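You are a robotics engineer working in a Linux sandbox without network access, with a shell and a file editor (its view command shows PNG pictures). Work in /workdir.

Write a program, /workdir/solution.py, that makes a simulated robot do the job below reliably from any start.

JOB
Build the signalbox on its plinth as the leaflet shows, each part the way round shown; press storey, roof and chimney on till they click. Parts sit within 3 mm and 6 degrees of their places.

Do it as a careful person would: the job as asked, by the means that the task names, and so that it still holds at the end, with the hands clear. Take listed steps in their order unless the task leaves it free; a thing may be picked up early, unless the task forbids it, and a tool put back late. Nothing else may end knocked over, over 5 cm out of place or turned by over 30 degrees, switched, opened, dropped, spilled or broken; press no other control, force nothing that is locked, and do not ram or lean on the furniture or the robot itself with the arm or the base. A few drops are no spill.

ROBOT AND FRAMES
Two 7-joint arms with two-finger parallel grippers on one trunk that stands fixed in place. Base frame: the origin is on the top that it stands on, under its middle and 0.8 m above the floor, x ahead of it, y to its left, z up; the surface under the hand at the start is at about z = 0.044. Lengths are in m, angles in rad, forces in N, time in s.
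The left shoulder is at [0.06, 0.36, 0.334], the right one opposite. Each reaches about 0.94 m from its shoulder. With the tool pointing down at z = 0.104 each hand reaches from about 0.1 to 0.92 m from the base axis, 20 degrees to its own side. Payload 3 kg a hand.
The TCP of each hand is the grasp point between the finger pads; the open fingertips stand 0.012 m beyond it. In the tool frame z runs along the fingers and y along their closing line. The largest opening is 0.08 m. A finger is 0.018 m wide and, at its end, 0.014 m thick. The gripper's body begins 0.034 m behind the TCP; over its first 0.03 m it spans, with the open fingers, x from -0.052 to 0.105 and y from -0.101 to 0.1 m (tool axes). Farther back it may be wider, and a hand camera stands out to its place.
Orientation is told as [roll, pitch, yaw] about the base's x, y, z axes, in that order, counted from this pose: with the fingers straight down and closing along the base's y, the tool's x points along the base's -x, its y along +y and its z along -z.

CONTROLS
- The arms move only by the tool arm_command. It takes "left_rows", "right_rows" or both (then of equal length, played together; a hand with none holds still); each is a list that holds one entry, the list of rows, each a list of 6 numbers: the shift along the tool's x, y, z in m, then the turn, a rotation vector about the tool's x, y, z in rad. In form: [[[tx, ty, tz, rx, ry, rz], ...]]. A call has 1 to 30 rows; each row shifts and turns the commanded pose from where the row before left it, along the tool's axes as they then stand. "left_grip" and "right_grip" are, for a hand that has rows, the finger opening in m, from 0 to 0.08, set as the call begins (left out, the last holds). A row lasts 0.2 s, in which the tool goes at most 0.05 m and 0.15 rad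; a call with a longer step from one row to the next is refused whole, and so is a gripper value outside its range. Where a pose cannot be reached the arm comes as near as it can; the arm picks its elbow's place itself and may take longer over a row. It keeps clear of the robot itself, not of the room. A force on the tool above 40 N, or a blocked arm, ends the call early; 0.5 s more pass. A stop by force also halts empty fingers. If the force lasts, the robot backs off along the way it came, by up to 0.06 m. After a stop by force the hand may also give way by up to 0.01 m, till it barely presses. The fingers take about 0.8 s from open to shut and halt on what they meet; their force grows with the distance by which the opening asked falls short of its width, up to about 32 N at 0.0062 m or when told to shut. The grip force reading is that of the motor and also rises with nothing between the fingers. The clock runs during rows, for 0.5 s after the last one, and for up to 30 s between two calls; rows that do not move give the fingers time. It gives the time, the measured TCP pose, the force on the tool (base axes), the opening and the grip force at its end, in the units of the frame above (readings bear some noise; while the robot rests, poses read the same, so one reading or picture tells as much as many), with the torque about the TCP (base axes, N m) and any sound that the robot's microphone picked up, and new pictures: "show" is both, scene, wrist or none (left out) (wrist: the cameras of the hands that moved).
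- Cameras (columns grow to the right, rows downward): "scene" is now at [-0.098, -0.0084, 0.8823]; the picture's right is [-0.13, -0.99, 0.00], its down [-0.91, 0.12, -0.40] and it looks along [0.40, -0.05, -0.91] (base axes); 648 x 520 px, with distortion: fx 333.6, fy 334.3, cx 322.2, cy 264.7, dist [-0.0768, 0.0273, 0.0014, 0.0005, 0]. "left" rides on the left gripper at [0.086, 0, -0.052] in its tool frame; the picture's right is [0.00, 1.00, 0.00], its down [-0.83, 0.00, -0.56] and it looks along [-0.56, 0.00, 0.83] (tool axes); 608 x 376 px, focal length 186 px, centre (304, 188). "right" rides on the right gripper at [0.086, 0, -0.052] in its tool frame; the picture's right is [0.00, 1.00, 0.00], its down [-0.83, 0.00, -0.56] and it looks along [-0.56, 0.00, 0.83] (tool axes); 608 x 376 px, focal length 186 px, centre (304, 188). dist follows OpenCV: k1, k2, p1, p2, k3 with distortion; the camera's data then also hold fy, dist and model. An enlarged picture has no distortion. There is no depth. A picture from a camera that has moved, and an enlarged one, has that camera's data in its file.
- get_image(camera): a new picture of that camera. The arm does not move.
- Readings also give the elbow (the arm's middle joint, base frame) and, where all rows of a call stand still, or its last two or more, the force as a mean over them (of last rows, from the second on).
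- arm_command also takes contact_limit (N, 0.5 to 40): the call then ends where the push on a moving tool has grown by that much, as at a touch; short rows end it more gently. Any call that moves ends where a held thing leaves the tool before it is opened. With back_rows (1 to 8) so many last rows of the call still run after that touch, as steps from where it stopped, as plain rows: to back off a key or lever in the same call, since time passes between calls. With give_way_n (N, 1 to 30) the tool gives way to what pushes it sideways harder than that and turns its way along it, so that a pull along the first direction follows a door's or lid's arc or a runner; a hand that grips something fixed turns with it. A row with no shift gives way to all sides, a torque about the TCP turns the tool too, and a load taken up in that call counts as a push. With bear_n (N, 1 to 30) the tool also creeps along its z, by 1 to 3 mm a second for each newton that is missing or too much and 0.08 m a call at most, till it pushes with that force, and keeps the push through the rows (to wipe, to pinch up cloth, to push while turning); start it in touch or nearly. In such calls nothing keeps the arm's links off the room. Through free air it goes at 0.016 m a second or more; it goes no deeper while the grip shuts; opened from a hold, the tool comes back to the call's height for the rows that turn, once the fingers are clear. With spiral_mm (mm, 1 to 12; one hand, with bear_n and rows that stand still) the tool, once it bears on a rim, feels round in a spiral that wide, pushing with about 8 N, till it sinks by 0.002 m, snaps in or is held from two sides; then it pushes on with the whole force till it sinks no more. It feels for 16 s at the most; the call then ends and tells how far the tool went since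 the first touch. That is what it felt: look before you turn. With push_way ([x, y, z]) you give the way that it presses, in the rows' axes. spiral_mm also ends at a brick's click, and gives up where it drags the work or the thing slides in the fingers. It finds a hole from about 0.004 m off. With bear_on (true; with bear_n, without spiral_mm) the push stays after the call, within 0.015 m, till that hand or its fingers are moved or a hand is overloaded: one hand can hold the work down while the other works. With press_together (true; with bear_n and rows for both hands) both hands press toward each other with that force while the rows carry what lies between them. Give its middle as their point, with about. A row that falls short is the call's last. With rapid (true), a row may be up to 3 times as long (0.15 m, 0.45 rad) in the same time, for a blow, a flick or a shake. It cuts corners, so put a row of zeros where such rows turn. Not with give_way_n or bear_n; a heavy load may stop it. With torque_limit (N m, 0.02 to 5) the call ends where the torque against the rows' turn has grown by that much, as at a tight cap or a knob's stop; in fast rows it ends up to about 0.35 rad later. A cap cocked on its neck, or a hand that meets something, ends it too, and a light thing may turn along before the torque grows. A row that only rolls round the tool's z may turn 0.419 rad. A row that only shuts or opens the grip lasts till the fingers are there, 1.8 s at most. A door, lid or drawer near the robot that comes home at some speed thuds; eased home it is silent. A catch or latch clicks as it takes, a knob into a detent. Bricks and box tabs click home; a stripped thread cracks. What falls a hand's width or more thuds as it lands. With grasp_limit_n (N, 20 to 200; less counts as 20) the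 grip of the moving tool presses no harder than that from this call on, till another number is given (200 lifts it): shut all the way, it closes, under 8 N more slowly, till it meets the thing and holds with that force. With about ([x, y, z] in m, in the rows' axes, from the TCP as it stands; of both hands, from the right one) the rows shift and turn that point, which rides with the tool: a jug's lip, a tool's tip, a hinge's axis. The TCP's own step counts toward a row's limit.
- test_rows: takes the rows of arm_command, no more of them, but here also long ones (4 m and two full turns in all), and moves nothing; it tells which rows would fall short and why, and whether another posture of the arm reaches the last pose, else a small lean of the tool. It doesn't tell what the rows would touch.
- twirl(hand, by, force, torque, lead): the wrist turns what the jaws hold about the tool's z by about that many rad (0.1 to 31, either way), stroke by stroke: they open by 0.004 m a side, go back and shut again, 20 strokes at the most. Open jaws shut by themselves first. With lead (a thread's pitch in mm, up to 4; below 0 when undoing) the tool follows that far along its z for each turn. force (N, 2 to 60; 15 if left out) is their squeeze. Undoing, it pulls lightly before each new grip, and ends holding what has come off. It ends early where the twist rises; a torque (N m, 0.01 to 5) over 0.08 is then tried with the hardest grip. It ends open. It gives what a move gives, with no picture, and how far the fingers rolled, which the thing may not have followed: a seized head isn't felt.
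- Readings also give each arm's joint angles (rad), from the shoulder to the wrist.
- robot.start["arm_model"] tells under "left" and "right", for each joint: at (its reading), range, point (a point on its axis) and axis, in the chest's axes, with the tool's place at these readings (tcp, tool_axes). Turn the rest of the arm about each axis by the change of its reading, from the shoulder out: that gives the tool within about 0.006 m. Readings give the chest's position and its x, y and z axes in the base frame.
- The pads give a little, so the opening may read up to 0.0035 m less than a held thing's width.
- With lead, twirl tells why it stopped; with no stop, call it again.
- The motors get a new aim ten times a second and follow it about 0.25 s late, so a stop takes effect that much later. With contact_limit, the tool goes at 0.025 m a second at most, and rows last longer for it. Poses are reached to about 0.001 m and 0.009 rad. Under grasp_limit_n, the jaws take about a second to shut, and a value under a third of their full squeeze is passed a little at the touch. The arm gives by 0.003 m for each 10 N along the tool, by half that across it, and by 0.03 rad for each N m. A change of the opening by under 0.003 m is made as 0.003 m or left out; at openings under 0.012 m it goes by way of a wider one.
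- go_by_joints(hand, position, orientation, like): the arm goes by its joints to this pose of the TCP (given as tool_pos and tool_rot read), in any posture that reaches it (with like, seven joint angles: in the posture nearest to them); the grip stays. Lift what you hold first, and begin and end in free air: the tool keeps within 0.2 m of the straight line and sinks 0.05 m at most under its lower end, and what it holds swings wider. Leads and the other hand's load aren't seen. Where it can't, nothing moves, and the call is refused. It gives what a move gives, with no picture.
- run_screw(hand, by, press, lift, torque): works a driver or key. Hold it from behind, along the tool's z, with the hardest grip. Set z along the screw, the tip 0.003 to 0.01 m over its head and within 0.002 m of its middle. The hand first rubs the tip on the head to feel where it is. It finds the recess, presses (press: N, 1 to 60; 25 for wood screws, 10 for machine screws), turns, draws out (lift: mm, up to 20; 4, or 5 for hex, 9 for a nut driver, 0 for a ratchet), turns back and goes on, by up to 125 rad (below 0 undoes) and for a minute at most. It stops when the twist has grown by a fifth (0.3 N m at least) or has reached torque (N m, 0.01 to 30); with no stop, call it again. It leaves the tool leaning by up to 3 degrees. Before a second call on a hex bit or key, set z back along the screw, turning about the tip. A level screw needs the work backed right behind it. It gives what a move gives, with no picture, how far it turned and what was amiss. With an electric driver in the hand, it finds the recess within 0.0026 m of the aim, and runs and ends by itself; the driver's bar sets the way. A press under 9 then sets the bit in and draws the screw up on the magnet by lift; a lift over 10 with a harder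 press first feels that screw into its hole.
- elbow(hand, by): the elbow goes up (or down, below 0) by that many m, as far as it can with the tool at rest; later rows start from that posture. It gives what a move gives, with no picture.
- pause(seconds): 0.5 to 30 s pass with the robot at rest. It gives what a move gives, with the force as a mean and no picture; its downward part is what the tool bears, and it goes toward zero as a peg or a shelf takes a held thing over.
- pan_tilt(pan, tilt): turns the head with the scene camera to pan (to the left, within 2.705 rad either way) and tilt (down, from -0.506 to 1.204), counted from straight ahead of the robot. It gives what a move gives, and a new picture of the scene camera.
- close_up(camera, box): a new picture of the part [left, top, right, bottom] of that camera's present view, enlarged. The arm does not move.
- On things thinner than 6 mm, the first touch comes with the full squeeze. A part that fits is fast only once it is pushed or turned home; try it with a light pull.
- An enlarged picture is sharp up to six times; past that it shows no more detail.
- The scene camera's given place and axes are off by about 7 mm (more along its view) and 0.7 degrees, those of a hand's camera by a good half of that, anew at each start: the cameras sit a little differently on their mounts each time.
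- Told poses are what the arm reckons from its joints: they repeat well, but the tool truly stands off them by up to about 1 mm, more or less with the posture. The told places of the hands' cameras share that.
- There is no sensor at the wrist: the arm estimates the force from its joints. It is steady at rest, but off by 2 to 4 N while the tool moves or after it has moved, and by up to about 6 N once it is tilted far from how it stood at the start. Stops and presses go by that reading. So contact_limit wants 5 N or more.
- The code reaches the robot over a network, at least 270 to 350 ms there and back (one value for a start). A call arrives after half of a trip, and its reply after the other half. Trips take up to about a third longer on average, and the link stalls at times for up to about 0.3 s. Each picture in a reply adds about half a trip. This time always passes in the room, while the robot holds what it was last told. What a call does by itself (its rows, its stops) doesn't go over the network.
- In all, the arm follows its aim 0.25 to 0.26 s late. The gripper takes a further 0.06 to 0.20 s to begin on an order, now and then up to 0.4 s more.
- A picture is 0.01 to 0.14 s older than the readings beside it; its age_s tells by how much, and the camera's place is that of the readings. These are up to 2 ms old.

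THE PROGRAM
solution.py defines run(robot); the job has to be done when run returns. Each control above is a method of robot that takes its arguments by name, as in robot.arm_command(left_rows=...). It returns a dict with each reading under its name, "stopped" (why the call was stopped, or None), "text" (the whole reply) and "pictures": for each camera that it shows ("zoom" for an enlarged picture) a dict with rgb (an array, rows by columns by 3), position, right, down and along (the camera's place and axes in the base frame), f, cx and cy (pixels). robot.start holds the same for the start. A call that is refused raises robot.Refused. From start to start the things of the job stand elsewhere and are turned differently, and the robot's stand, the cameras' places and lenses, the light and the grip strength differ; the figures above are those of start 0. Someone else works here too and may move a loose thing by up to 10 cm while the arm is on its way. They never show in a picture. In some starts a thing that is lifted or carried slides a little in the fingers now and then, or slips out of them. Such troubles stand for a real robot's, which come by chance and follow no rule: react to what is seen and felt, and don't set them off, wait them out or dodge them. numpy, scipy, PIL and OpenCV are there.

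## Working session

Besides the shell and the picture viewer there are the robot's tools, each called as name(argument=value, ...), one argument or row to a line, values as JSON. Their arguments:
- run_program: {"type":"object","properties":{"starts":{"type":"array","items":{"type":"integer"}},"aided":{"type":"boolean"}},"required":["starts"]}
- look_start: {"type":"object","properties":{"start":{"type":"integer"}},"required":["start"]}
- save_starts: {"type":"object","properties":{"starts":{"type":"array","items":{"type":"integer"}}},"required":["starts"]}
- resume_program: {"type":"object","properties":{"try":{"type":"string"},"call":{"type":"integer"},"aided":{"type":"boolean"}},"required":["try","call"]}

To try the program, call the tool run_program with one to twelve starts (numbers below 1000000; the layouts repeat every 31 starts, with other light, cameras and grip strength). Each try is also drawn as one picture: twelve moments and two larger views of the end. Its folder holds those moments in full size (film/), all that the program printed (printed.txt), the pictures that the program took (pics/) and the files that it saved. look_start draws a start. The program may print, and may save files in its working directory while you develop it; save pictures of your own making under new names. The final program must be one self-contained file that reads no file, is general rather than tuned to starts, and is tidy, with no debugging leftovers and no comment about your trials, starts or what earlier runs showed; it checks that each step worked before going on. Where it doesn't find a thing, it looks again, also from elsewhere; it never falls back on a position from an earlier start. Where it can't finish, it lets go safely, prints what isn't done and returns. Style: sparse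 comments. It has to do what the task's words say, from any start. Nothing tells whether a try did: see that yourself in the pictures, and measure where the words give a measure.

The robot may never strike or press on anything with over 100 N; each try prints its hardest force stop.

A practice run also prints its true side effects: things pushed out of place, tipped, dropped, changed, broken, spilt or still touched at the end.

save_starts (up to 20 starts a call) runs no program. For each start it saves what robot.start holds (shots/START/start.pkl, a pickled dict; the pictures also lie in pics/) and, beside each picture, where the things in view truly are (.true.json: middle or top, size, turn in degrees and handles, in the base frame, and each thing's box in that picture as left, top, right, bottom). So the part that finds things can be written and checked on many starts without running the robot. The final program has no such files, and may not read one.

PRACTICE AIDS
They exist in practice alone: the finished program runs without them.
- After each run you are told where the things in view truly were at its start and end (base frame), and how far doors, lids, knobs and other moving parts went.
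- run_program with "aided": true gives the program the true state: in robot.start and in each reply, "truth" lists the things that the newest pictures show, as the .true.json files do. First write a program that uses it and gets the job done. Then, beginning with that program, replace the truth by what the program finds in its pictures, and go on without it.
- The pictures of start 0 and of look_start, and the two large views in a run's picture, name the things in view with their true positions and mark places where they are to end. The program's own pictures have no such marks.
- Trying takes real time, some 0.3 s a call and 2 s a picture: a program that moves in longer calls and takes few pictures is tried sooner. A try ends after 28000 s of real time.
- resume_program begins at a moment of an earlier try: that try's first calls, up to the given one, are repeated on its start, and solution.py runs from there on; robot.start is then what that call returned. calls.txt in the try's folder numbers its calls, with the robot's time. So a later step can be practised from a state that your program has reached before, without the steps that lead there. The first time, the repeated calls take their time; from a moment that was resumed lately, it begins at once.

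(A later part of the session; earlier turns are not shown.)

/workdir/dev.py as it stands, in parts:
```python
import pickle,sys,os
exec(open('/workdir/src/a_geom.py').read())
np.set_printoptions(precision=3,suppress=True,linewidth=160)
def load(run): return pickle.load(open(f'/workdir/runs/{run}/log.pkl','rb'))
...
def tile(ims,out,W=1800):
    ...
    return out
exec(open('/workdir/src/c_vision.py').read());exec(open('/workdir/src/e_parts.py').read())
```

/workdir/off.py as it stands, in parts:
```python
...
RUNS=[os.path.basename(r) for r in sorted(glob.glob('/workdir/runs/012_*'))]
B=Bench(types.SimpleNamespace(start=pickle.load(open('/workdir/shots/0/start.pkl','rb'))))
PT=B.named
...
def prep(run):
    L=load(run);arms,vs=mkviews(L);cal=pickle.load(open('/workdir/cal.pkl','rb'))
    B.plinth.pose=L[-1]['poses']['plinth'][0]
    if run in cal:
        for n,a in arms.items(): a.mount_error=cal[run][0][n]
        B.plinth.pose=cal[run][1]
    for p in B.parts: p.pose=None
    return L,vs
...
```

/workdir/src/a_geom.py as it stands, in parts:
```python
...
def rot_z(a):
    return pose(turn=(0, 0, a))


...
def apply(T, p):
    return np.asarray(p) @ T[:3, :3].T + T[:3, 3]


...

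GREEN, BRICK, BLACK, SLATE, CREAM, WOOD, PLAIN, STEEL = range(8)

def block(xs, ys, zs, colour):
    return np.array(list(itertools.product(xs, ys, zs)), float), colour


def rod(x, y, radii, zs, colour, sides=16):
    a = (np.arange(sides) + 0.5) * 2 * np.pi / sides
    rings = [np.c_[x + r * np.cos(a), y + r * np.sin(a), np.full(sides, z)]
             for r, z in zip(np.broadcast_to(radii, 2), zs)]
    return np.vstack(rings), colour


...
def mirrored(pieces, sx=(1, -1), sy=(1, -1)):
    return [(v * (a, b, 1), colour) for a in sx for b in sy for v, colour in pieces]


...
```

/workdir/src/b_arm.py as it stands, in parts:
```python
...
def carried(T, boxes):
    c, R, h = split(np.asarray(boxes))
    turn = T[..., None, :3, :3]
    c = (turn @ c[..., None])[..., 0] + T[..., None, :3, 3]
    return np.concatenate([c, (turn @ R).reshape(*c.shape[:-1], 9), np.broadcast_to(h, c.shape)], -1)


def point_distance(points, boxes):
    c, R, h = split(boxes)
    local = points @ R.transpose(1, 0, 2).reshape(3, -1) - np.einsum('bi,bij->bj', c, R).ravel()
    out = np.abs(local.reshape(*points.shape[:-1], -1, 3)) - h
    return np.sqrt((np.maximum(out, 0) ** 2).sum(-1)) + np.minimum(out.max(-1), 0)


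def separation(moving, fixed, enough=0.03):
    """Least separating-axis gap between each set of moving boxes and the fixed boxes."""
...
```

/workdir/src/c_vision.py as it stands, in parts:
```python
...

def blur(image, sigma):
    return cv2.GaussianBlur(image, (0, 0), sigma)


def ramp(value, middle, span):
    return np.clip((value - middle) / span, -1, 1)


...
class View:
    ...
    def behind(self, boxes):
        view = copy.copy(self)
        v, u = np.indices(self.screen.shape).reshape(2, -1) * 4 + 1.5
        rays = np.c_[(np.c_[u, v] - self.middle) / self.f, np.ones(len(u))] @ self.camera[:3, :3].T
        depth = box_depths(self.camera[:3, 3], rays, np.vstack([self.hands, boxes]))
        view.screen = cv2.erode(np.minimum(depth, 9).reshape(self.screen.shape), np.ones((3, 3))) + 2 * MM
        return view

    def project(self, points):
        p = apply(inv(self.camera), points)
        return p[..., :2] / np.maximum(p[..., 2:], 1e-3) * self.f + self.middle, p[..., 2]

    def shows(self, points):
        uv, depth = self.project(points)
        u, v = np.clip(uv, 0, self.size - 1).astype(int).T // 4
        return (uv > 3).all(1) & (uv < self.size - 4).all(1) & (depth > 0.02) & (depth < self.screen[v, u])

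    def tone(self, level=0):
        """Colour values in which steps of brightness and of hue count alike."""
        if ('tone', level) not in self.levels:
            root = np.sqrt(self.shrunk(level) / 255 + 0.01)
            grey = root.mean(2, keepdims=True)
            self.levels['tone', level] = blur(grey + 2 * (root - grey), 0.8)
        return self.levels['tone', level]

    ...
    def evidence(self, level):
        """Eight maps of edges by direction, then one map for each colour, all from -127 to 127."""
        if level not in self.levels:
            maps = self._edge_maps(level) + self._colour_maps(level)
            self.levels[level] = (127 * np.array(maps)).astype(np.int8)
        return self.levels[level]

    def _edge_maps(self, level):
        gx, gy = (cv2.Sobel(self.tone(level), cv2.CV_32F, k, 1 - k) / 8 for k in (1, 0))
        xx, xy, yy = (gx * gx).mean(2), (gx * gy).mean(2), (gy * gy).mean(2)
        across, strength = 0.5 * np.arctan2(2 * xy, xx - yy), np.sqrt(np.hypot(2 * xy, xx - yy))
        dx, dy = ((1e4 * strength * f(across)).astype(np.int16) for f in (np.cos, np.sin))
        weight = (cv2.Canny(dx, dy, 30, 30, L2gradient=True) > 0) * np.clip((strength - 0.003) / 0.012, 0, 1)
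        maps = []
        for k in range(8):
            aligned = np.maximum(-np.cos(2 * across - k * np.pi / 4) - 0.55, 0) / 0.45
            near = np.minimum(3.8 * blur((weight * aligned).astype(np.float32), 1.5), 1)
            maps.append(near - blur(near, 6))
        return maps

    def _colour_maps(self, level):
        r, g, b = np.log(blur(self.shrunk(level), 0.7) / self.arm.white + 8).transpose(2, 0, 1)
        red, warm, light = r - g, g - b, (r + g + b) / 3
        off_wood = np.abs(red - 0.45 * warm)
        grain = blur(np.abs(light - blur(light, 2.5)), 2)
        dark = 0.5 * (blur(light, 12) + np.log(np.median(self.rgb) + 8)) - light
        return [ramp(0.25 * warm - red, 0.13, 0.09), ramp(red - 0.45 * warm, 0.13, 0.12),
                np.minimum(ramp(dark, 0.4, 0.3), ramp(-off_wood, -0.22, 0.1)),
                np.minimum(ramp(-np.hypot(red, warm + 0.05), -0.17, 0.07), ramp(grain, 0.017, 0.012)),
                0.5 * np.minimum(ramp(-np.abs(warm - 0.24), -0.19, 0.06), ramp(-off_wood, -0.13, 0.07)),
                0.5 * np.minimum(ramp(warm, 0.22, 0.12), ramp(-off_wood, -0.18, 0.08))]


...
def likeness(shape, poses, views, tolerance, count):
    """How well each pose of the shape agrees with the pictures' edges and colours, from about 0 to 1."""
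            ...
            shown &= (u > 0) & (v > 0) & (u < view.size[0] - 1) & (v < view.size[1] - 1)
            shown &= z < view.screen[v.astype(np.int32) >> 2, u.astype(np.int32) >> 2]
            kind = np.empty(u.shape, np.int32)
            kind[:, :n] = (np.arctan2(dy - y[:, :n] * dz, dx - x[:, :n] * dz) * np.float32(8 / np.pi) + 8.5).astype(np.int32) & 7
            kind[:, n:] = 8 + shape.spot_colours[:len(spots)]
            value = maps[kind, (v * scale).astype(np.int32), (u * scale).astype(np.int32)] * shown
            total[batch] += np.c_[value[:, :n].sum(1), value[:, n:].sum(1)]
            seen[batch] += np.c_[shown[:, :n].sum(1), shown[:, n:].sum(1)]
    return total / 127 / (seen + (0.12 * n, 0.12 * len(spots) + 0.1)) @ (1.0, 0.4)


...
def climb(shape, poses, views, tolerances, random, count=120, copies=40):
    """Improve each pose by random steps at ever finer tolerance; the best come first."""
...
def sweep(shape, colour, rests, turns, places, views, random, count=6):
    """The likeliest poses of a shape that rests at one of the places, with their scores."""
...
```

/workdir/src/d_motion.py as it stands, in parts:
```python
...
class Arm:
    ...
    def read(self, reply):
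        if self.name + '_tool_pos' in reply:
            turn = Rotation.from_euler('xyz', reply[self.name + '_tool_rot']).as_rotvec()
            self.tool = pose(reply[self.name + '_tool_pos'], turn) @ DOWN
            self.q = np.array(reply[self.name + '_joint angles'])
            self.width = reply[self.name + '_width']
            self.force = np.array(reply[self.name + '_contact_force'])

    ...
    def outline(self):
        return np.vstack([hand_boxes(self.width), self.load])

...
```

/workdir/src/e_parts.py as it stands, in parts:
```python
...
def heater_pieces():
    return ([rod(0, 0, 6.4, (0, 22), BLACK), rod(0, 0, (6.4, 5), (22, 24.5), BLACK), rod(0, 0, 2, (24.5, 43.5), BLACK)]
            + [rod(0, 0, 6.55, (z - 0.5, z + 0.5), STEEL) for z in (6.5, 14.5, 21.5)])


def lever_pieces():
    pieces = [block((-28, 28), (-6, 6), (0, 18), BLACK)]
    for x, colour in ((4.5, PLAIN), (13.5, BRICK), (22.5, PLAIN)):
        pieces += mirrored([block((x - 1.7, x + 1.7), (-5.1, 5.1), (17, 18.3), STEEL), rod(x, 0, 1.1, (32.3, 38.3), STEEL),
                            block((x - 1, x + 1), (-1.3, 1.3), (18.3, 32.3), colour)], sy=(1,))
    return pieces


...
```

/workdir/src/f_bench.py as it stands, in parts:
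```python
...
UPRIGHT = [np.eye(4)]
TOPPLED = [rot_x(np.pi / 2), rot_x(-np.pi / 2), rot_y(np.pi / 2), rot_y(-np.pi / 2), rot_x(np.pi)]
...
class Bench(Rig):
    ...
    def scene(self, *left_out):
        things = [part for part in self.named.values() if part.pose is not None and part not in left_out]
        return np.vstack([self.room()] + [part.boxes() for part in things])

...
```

View /workdir/v/a.png

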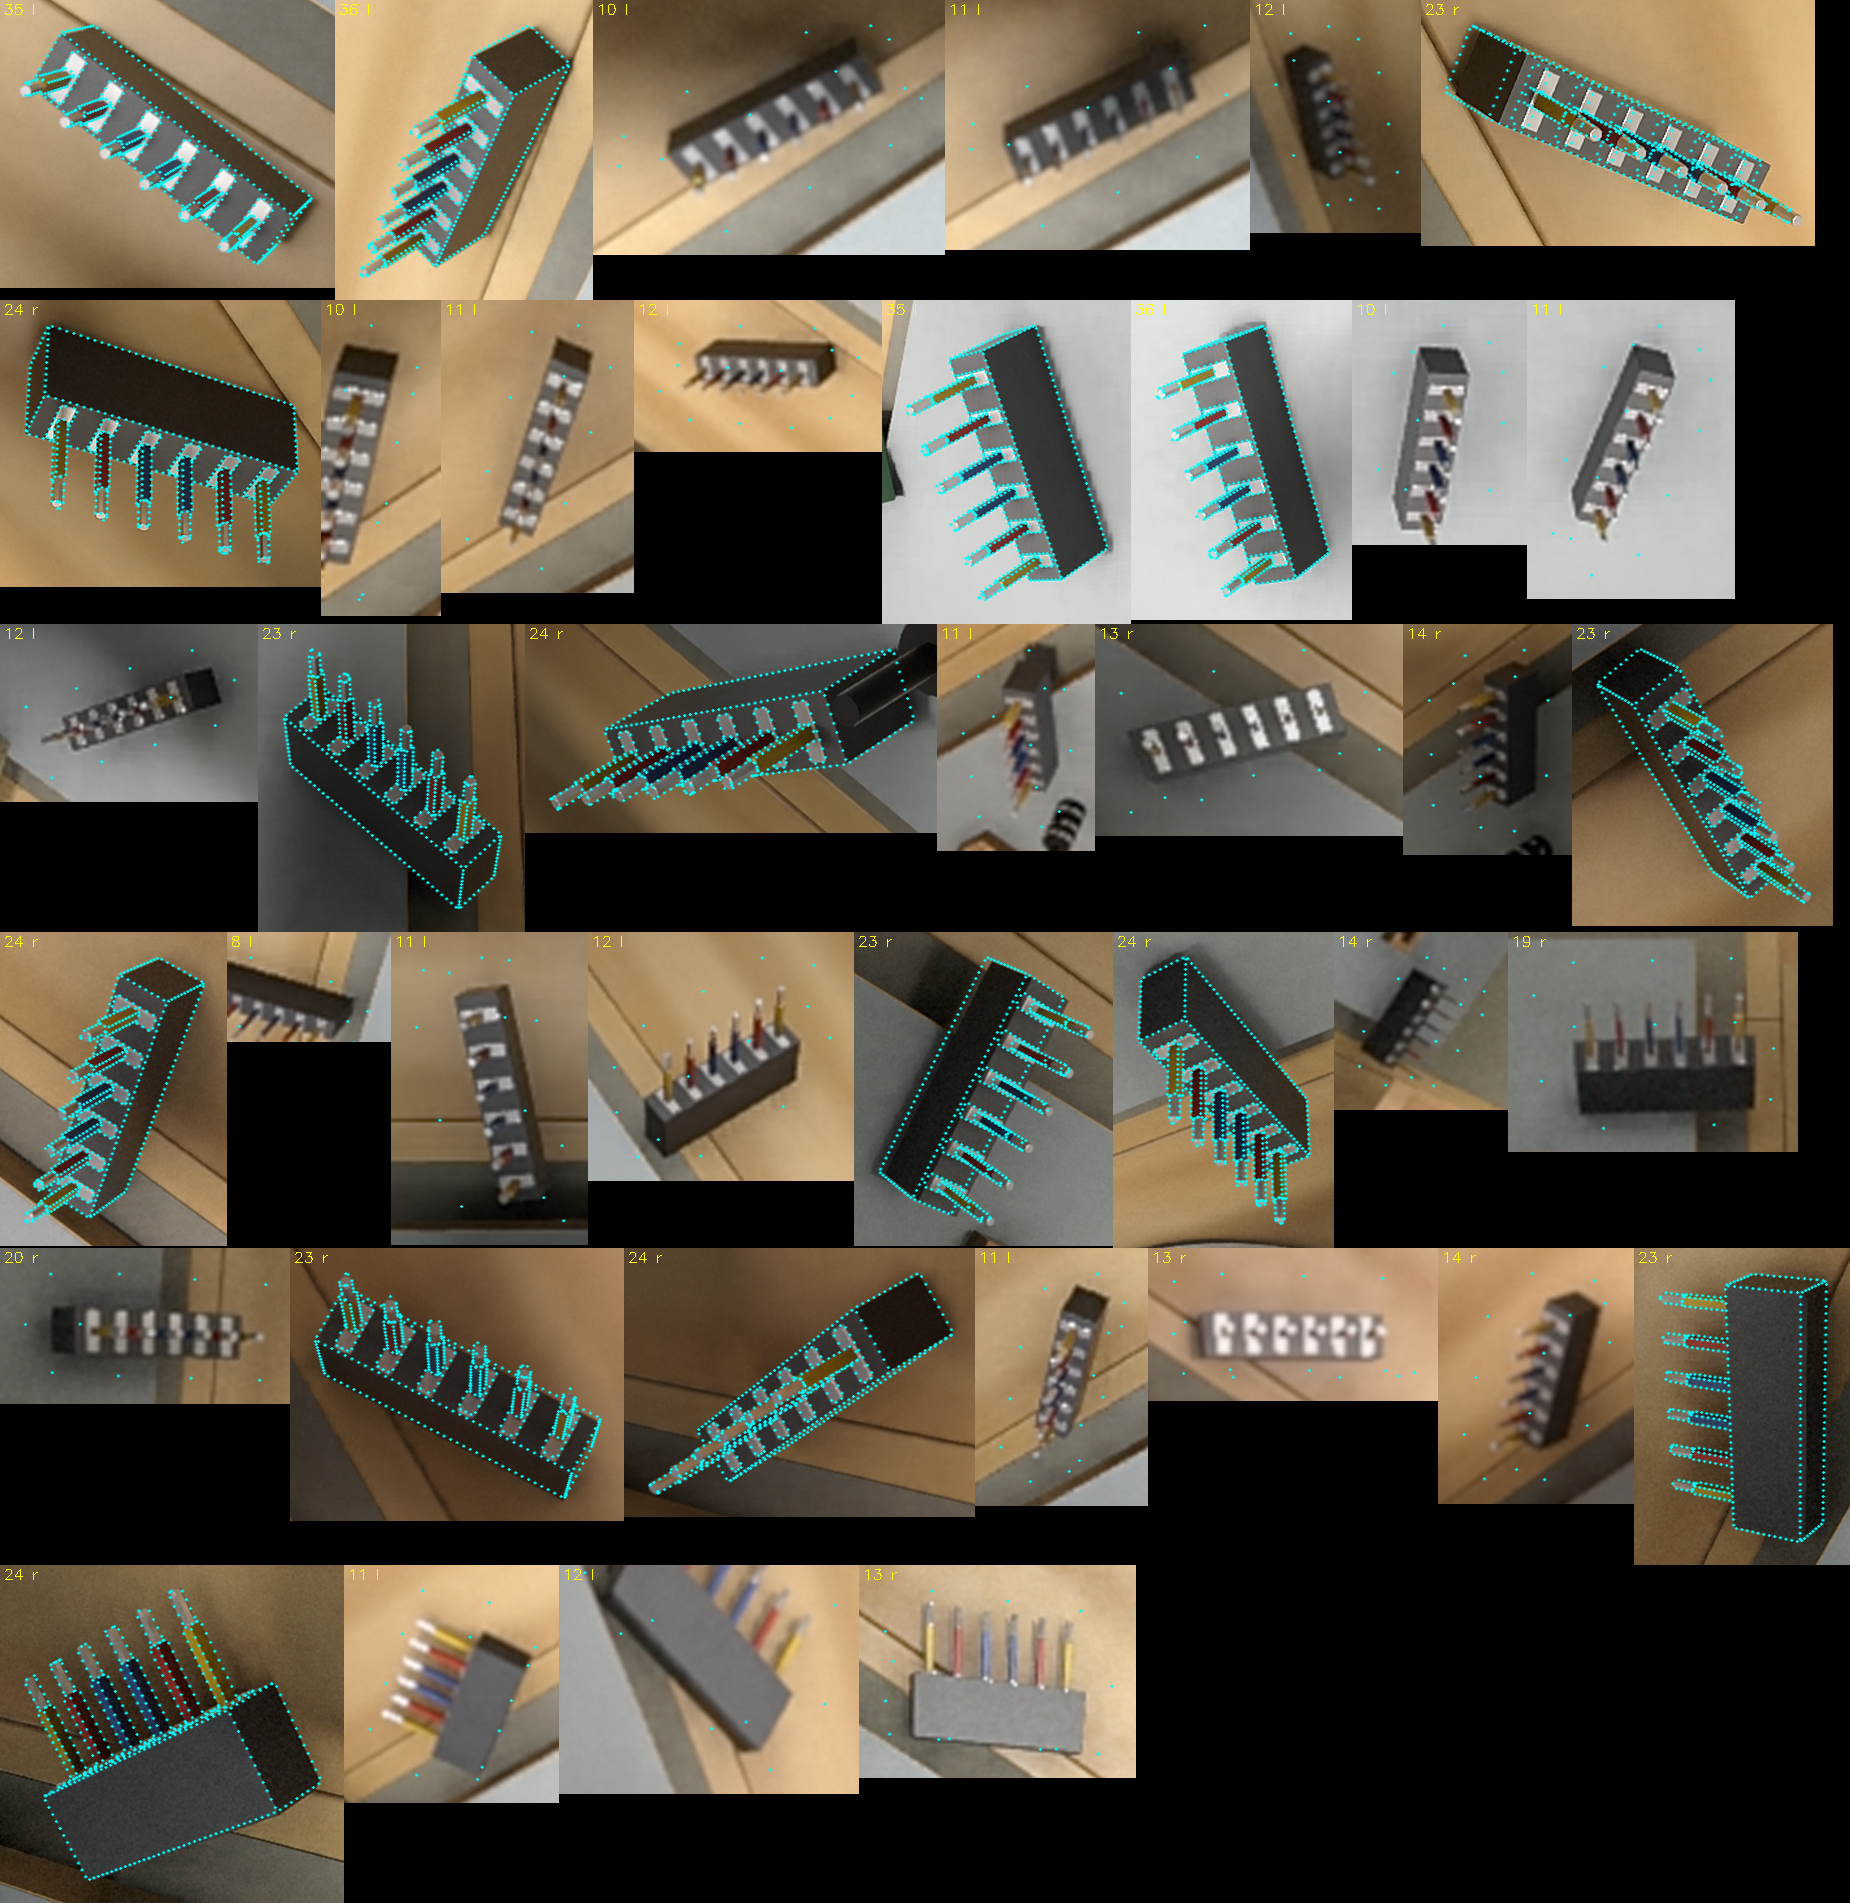

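```bash
cd /workdir; python3 - <<'E'
s=open('src/c_vision.py').read()
s=s.replace("return total / 127 / (seen + (0.12 * n, 0.12 * len(spots) + 0.1)) @ (1.0, 0.4)","return total / 127 / (seen + (DOUBT * n, DOUBT * len(spots) + 0.1)) @ (1.0, CW)")
s=s.replace("def blur(","DOUBT, CW = 0.4, 0.4\n\n\ndef blur(",1)
open('src/c_vision.py','w').write(s)
E
cat > t2.py <<'E'
from off import *
import dev
TP=pickle.load(open('tp.pkl','rb'))
def same(p,A,Bp):
    if p.name=='heater': return np.linalg.norm(apply(A,p.shape.centre)-apply(Bp,p.shape.centre))<0.008
    return min(np.linalg.norm(p.outline(A@rot_z(k*2*np.pi/p.turns))-p.outline(Bp),axis=1).mean() for k in range(p.turns))<0.009
for run in RUNS[int(sys.argv[1])::2]:
    L,vs=prep(run);print(run)
    for name in ['floor','heater','lever frame','stairs','chimney']:
        p=PT[name]
        for q in B.parts: q.pose=None if q is p else TP[run,q.name]
        sv=[v.behind(B.scene()) for v in vs if v.tag in('survey','white')]
        places=B.places((0.08,0.53),(-0.52,0.46));places=places[point_distance(places+(0,0,.01),B.scene()).min(1)>0.003]
        T=TP[run,name];t0=time.time()
        rests=UPRIGHT+({'chimney':TOPPLED[:1],'lever frame':TOPPLED[:1],'stairs':TOPPLED[2:4]}.get(p.name,[]))
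        P,s=sweep(p.shape,p.colour,rests,p.turns if len(rests)==1 else 1,places,sv,rng,10)
        ok=separation(carried(P,p.body),B.scene())>-0.005;P,s=P[ok],s[ok]
        k=[i for i in range(len(P)) if same(p,P[i],T)]
        far=[round(float(x),2) for x,Q in zip(s,P) if np.linalg.norm(apply(Q,p.shape.centre)-apply(T,p.shape.centre))>0.025]
        print('  %-12s %.1fs'%(p.name,time.time()-t0),'rank',k[:1],np.round(s[:3],2),'far',far[:1],'true',[round(float(climb(p.shape,T[None],sv,[tol/3]*0+[tol]*2,rng,300)[1][0]),2) for tol in(.004,.002)],'views',sum(v.shows(apply(T,p.shape.spots)).mean()>0.5 for v in sv))
E
export OMP_NUM_THREADS=1; (python3 t2.py 0 > o0.txt &  python3 t2.py 1 > o1.txt; wait); cat o0.txt o1.txt
```

```text
012_start62
  floor        2.1s rank [] [] far [] true [0.26, 0.28] views 7
  heater       0.6s rank [0] [0.32] far [] true [0.37, 0.31] views 4
  lever frame  1.1s rank [] [0.25 0.24 0.23] far [0.25] true [0.16, 0.16] views 6
  stairs       1.7s rank [0] [0.36] far [] true [0.34, 0.37] views 4
  chimney      0.7s rank [2] [0.27 0.25 0.25] far [] true [0.26, 0.19] views 3
012_start65
  floor        2.3s rank [0] [0.34 0.19 0.13] far [0.13] true [0.33, 0.34] views 6
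  heater       0.5s rank [0] [0.5  0.5  0.25] far [0.25] true [0.47, 0.47] views 5
  lever frame  1.2s rank [0] [0.27 0.27 0.26] far [0.27] true [0.19, 0.28] views 5
  stairs       2.1s rank [0] [0.26] far [] true [0.24, 0.26] views 6
  chimney      0.9s rank [0] [0.45 0.44 0.28] far [] true [0.45, 0.48] views 4
012_start68
  floor        2.2s rank [0] [0.39 0.21 0.16] far [] true [0.34, 0.36] views 4
  heater       0.4s rank [0] [0.51 0.51 0.3 ] far [0.3] true [0.47, 0.52] views 5
  lever frame  1.0s rank [0] [0.28 0.26] far [0.26] true [0.22, 0.31] views 7
  stairs       1.7s rank [0] [0.25 0.13] far [0.13] true [0.26, 0.24] views 3
  chimney      0.8s rank [0] [0.55 0.54 0.53] far [] true [0.49, 0.57] views 6
012_start74
  floor        2.0s rank [0] [0.41 0.41 0.16] far [] true [0.39, 0.4] views 6
  heater       0.6s rank [0] [0.42 0.28 0.27] far [0.28] true [0.44, 0.4] views 4
  lever frame  1.3s rank [] [0.25 0.25] far [0.25] true [0.15, 0.19] views 5
  stairs       2.3s rank [0] [0.37] far [] true [0.33, 0.37] views 8
  chimney      0.6s rank [0] [0.37 0.37 0.35] far [] true [0.39, 0.39] views 3
012_start64
  floor        2.6s rank [0] [0.38 0.33 0.16] far [] true [0.34, 0.36] views 7
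  heater       0.5s rank [0] [0.44 0.29 0.27] far [0.29] true [0.39, 0.37] views 3
  lever frame  1.2s rank [0] [0.25 0.21] far [0.21] true [0.15, 0.21] views 5
  stairs       2.0s rank [0] [0.31 0.17] far [0.17] true [0.25, 0.32] views 5
  chimney      1.0s rank [0] [0.49 0.35] far [] true [0.46, 0.46] views 6
012_start67
  floor        1.9s rank [] [0.19] far [] true [0.39, 0.38] views 4
  heater       0.7s rank [0] [0.47 0.29] far [0.29] true [0.44, 0.41] views 4
  lever frame  1.1s rank [0] [0.35 0.33 0.25] far [0.25] true [0.29, 0.35] views 5
  stairs       2.2s rank [] [] far [] true [0.35, 0.38] views 6
  chimney      0.7s rank [0] [0.41 0.26] far [] true [0.4, 0.42] views 3
012_start70
  floor        2.4s rank [0] [0.39 0.38 0.22] far [0.15] true [0.35, 0.39] views 7
  heater       0.5s rank [0] [0.39 0.29 0.29] far [0.29] true [0.4, 0.37] views 4
  lever frame  1.2s rank [0] [0.27 0.27 0.25] far [0.25] true [0.24, 0.23] views 3
  stairs       2.0s rank [0] [0.37 0.32 0.26] far [] true [0.35, 0.36] views 5
  chimney      0.8s rank [0] [0.38 0.36 0.22] far [] true [0.34, 0.38] views 3
012_start77
  floor        2.3s rank [0] [0.37 0.23 0.12] far [0.12] true [0.36, 0.37] views 5
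  heater       0.5s rank [0] [0.44 0.41 0.41] far [0.27] true [0.39, 0.42] views 2
  lever frame  1.2s rank [0] [0.27 0.25 0.23] far [0.25] true [0.31, 0.3] views 6
  stairs       1.8s rank [0] [0.3] far [] true [0.26, 0.29] views 5
  chimney      0.7s rank [0] [0.43 0.42] far [] true [0.46, 0.46] views 3
```

```bash
cd /workdir; cat > t.py <<'E'
from off import *
import dev
TP=pickle.load(open('tp.pkl','rb'))
ims=[]
for run in RUNS:
    L,vs=prep(run);out=[]
    for name in ['floor','heater','lever frame','stairs','chimney','storey']:
        p=PT[name]
        for q in B.parts: q.pose=None if q is p else TP[run,q.name]
        sv=[v.behind(B.scene()) for v in vs if v.tag in('survey','white')];T=TP[run,name]
        r=[]
        for tol in (.004,.002):
            dev.CW=0;e=likeness(p.shape,T[None],sv,tol,400)[0];dev.CW=1;c=likeness(p.shape,T[None],sv,tol,400)[0]-e;r+=[e]
        out.append('%s %.2f %.2f c%.2f'%(name[:5],*r,c))
        if name=='lever frame' and len(ims)<18:
            for v in [v for v in sv if v.shows(apply(T,p.shape.spots)).mean()>0.5][:3]:
                u=v.project(apply(T,p.shape.centre))[0].astype(int);sl=np.s_[max(u[1]-50,0):u[1]+50,max(u[0]-50,0):u[0]+50]
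                E=v.evidence(0);g=lambda m:np.repeat((m.astype(int)+127).astype(np.uint8)[sl][...,None],3,2)
                ims.append(cv2.resize(np.hstack([v.rgb[sl][...,::-1],g(E[:8].max(0)),g(E[8+BLACK])]),None,fx=2,fy=2))
    print(run,' | '.join(out))
tile(ims,'v/a.png',1850)
E
python3 t.py
```

```text
012_start62 floor 0.20 0.21 c0.18 | heate 0.15 0.13 c0.40 | lever 0.10 0.13 c0.04 | stair 0.18 0.18 c0.36 | chimn 0.06 0.00 c0.11 | store 0.21 0.21 c0.25
012_start64 floor 0.22 0.24 c0.34 | heate 0.17 0.18 c0.22 | lever 0.13 0.12 c0.11 | stair 0.18 0.23 c0.17 | chimn 0.21 0.19 c0.57 | store 0.23 0.23 c0.30
012_start65 floor 0.22 0.23 c0.31 | heate 0.23 0.27 c0.45 | lever 0.12 0.17 c0.20 | stair 0.22 0.23 c0.05 | chimn 0.22 0.24 c0.58 | store 0.25 0.26 c0.15
012_start67 floor 0.22 0.22 c0.38 | heate 0.20 0.23 c0.42 | lever 0.13 0.15 c0.45 | stair 0.25 0.25 c0.23 | chimn 0.19 0.20 c0.54 | store 0.27 0.25 c0.11
012_start68 floor 0.22 0.24 c0.33 | heate 0.23 0.29 c0.49 | lever 0.12 0.17 c0.27 | stair 0.24 0.23 c0.05 | chimn 0.23 0.28 c0.67 | store 0.22 0.23 c0.23
012_start70 floor 0.22 0.23 c0.37 | heate 0.16 0.14 c0.24 | lever 0.10 0.06 c0.14 | stair 0.22 0.23 c0.35 | chimn 0.14 0.11 c0.29 | store 0.21 0.17 c0.12
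012_start74 floor 0.25 0.25 c0.39 | heate 0.20 0.19 c0.43 | lever 0.08 0.11 c0.15 | stair 0.24 0.27 c0.24 | chimn 0.18 0.16 c0.54 | store 0.24 0.25 c0.22
012_start77 floor 0.24 0.26 c0.30 | heate 0.16 0.18 c0.36 | lever 0.18 0.23 c0.08 | stair 0.20 0.22 c0.09 | chimn 0.20 0.21 c0.55 | store 0.26 0.24 c0.06
```

View /workdir/v/a.png

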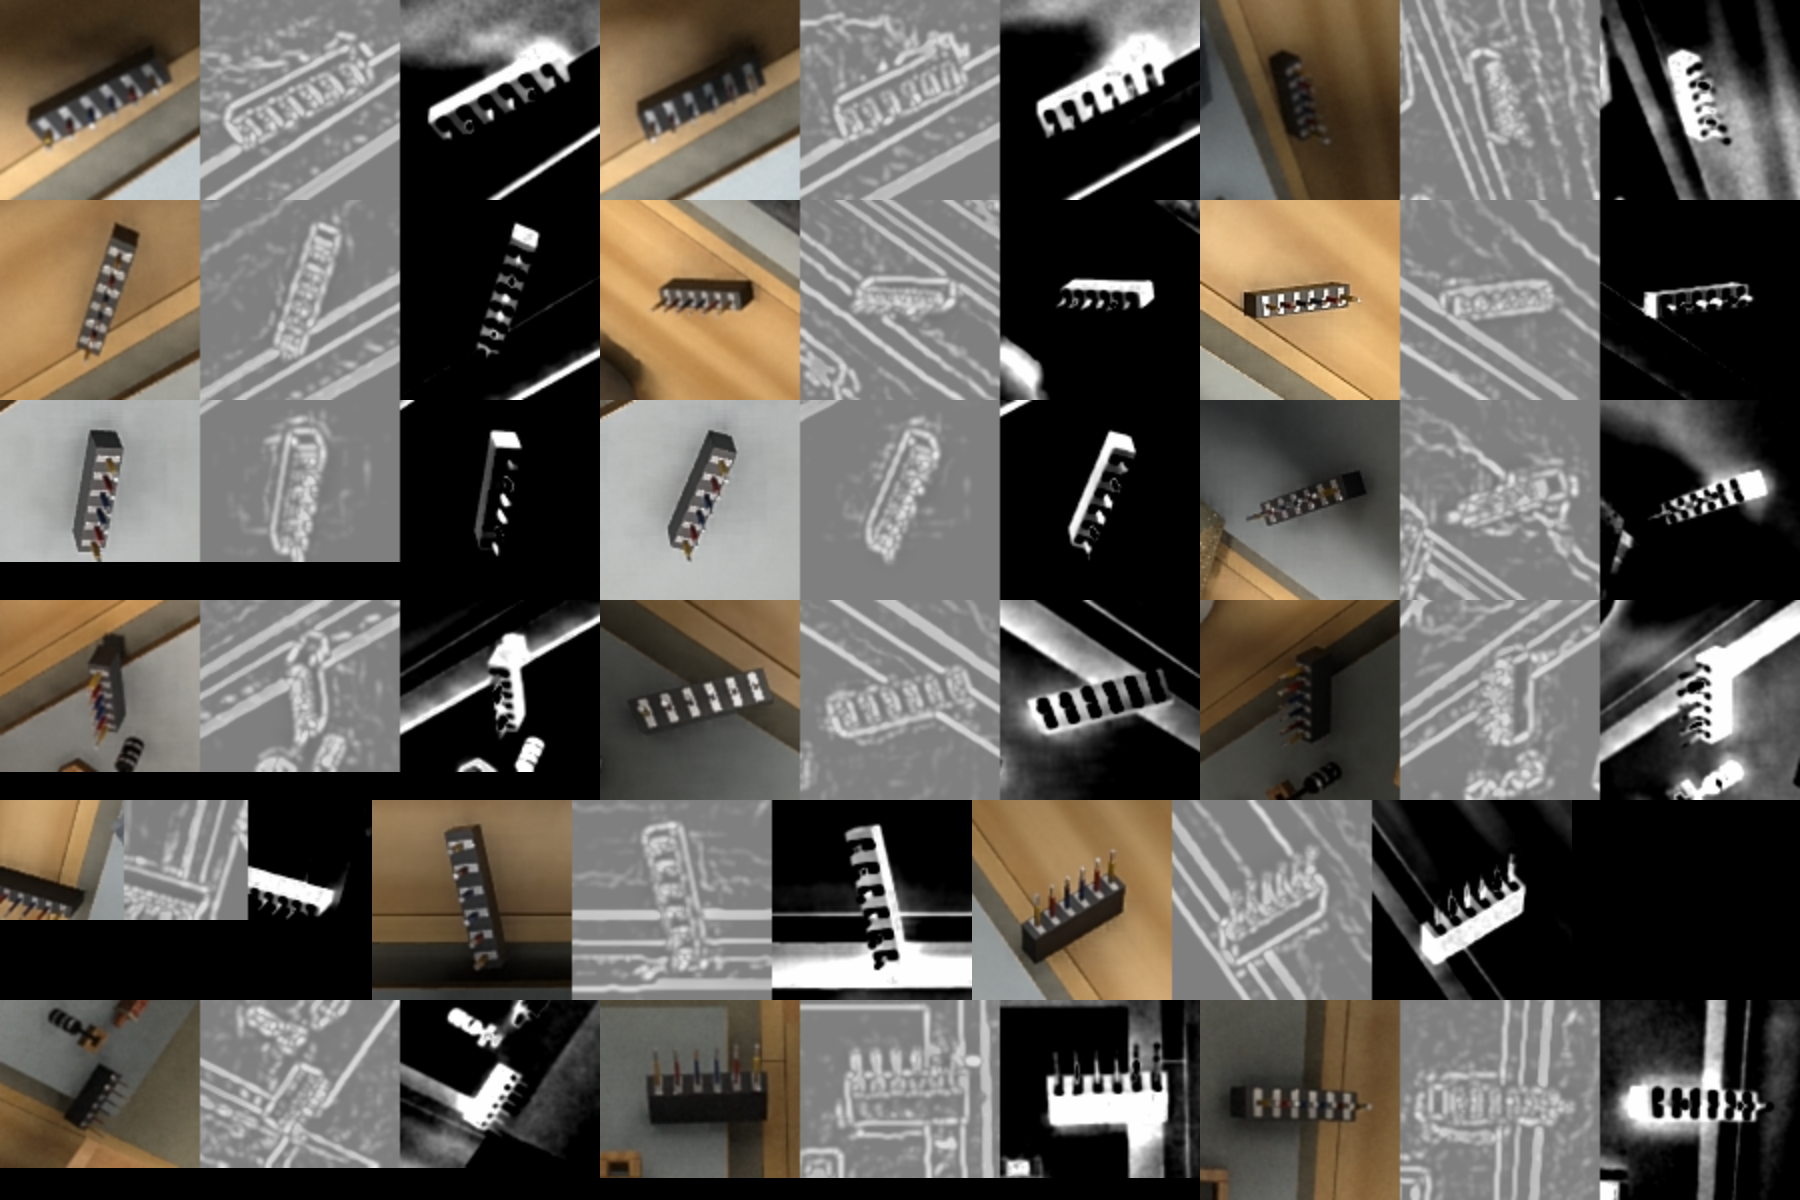

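```bash
cd /workdir; python3 - <<'E'
s=open('src/a_geom.py').read()
s=s.replace("GREEN, BRICK, BLACK, SLATE, CREAM, WOOD, PLAIN, STEEL = range(8)","GREEN, BRICK, BLACK, SLATE, CREAM, WOOD, BUSY, PLAIN, STEEL = range(9)")
open('src/a_geom.py','w').write(s)
s=open('src/e_parts.py').read()
s=s.replace("""    for x, colour in ((4.5, PLAIN), (13.5, BRICK), (22.5, PLAIN)):
        pieces += mirrored([block((x - 1.7, x + 1.7), (-5.1, 5.1), (17, 18.3), STEEL), rod(x, 0, 1.1, (32.3, 38.3), STEEL),
                            block((x - 1, x + 1), (-1.3, 1.3), (18.3, 32.3), colour)], sy=(1,))
""","""    for x in (-22.5, -13.5, -4.5, 4.5, 13.5, 22.5):
        pieces += [block((x - 1.7, x + 1.7), (-5.1, 5.1), (17, 18.3), BUSY), rod(x, 0, 1.1, (32.3, 38.3), STEEL),
                   block((x - 1, x + 1), (-1.3, 1.3), (18.3, 32.3), BUSY)]
""").replace("(z - 0.5, z + 0.5), STEEL)","(z - 0.5, z + 0.5), BUSY)")
open('src/e_parts.py','w').write(s)
s=open('src/c_vision.py').read()
s=s.replace("""                0.5 * np.minimum(ramp(warm, 0.22, 0.12), ramp(-off_wood, -0.18, 0.08))]
""","""                0.5 * np.minimum(ramp(warm, 0.22, 0.12), ramp(-off_wood, -0.18, 0.08)),
                cv2.resize(self.busy(), light.shape[::-1], interpolation=cv2.INTER_AREA)]

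    def busy(self):
        \"\"\"Where edges of more than one direction lie close together, from -1 to 1.\"\"\"
        if 'busy' not in self.levels:
            xx, xy, yy = (blur(product, 4) for product in self._gradients(0))
            weaker = np.sqrt(np.maximum(xx + yy - np.hypot(2 * xy, xx - yy), 1e-9) / 2)
            self.levels['busy'] = ramp(weaker - np.percentile(weaker, 30), BT, BS)
        return self.levels['busy']
""")
s=s.replace("""    def _edge_maps(self, level):
        gx, gy = (cv2.Sobel(self.tone(level), cv2.CV_32F, k, 1 - k) / 8 for k in (1, 0))
        xx, xy, yy = (gx * gx).mean(2), (gx * gy).mean(2), (gy * gy).mean(2)
""","""    def _gradients(self, level):
        gx, gy = (cv2.Sobel(self.tone(level), cv2.CV_32F, k, 1 - k) / 8 for k in (1, 0))
        return (gx * gx).mean(2), (gx * gy).mean(2), (gy * gy).mean(2)

    def _edge_maps(self, level):
        xx, xy, yy = self._gradients(level)
""").replace("DOUBT, CW = 0.4, 0.4","DOUBT, CW, BT, BS = 0.4, 0.4, 0.005, 0.004")
open('src/c_vision.py','w').write(s)
E
cat > t.py <<'E'
from off import *
ims=[]
for run in RUNS[:6]:
    L,vs=prep(run)
    for v in [v for v in vs if v.tag in('survey','white')][4:7:2]:
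        ims.append(cv2.resize(np.hstack([v.rgb[...,::-1],np.repeat((v.busy()*127+127).astype(np.uint8)[...,None],3,2)]),None,fx=.7,fy=.7))
tile(ims,'v/a.png',1850)
E
python3 t.py
```

```text
(no output)
```

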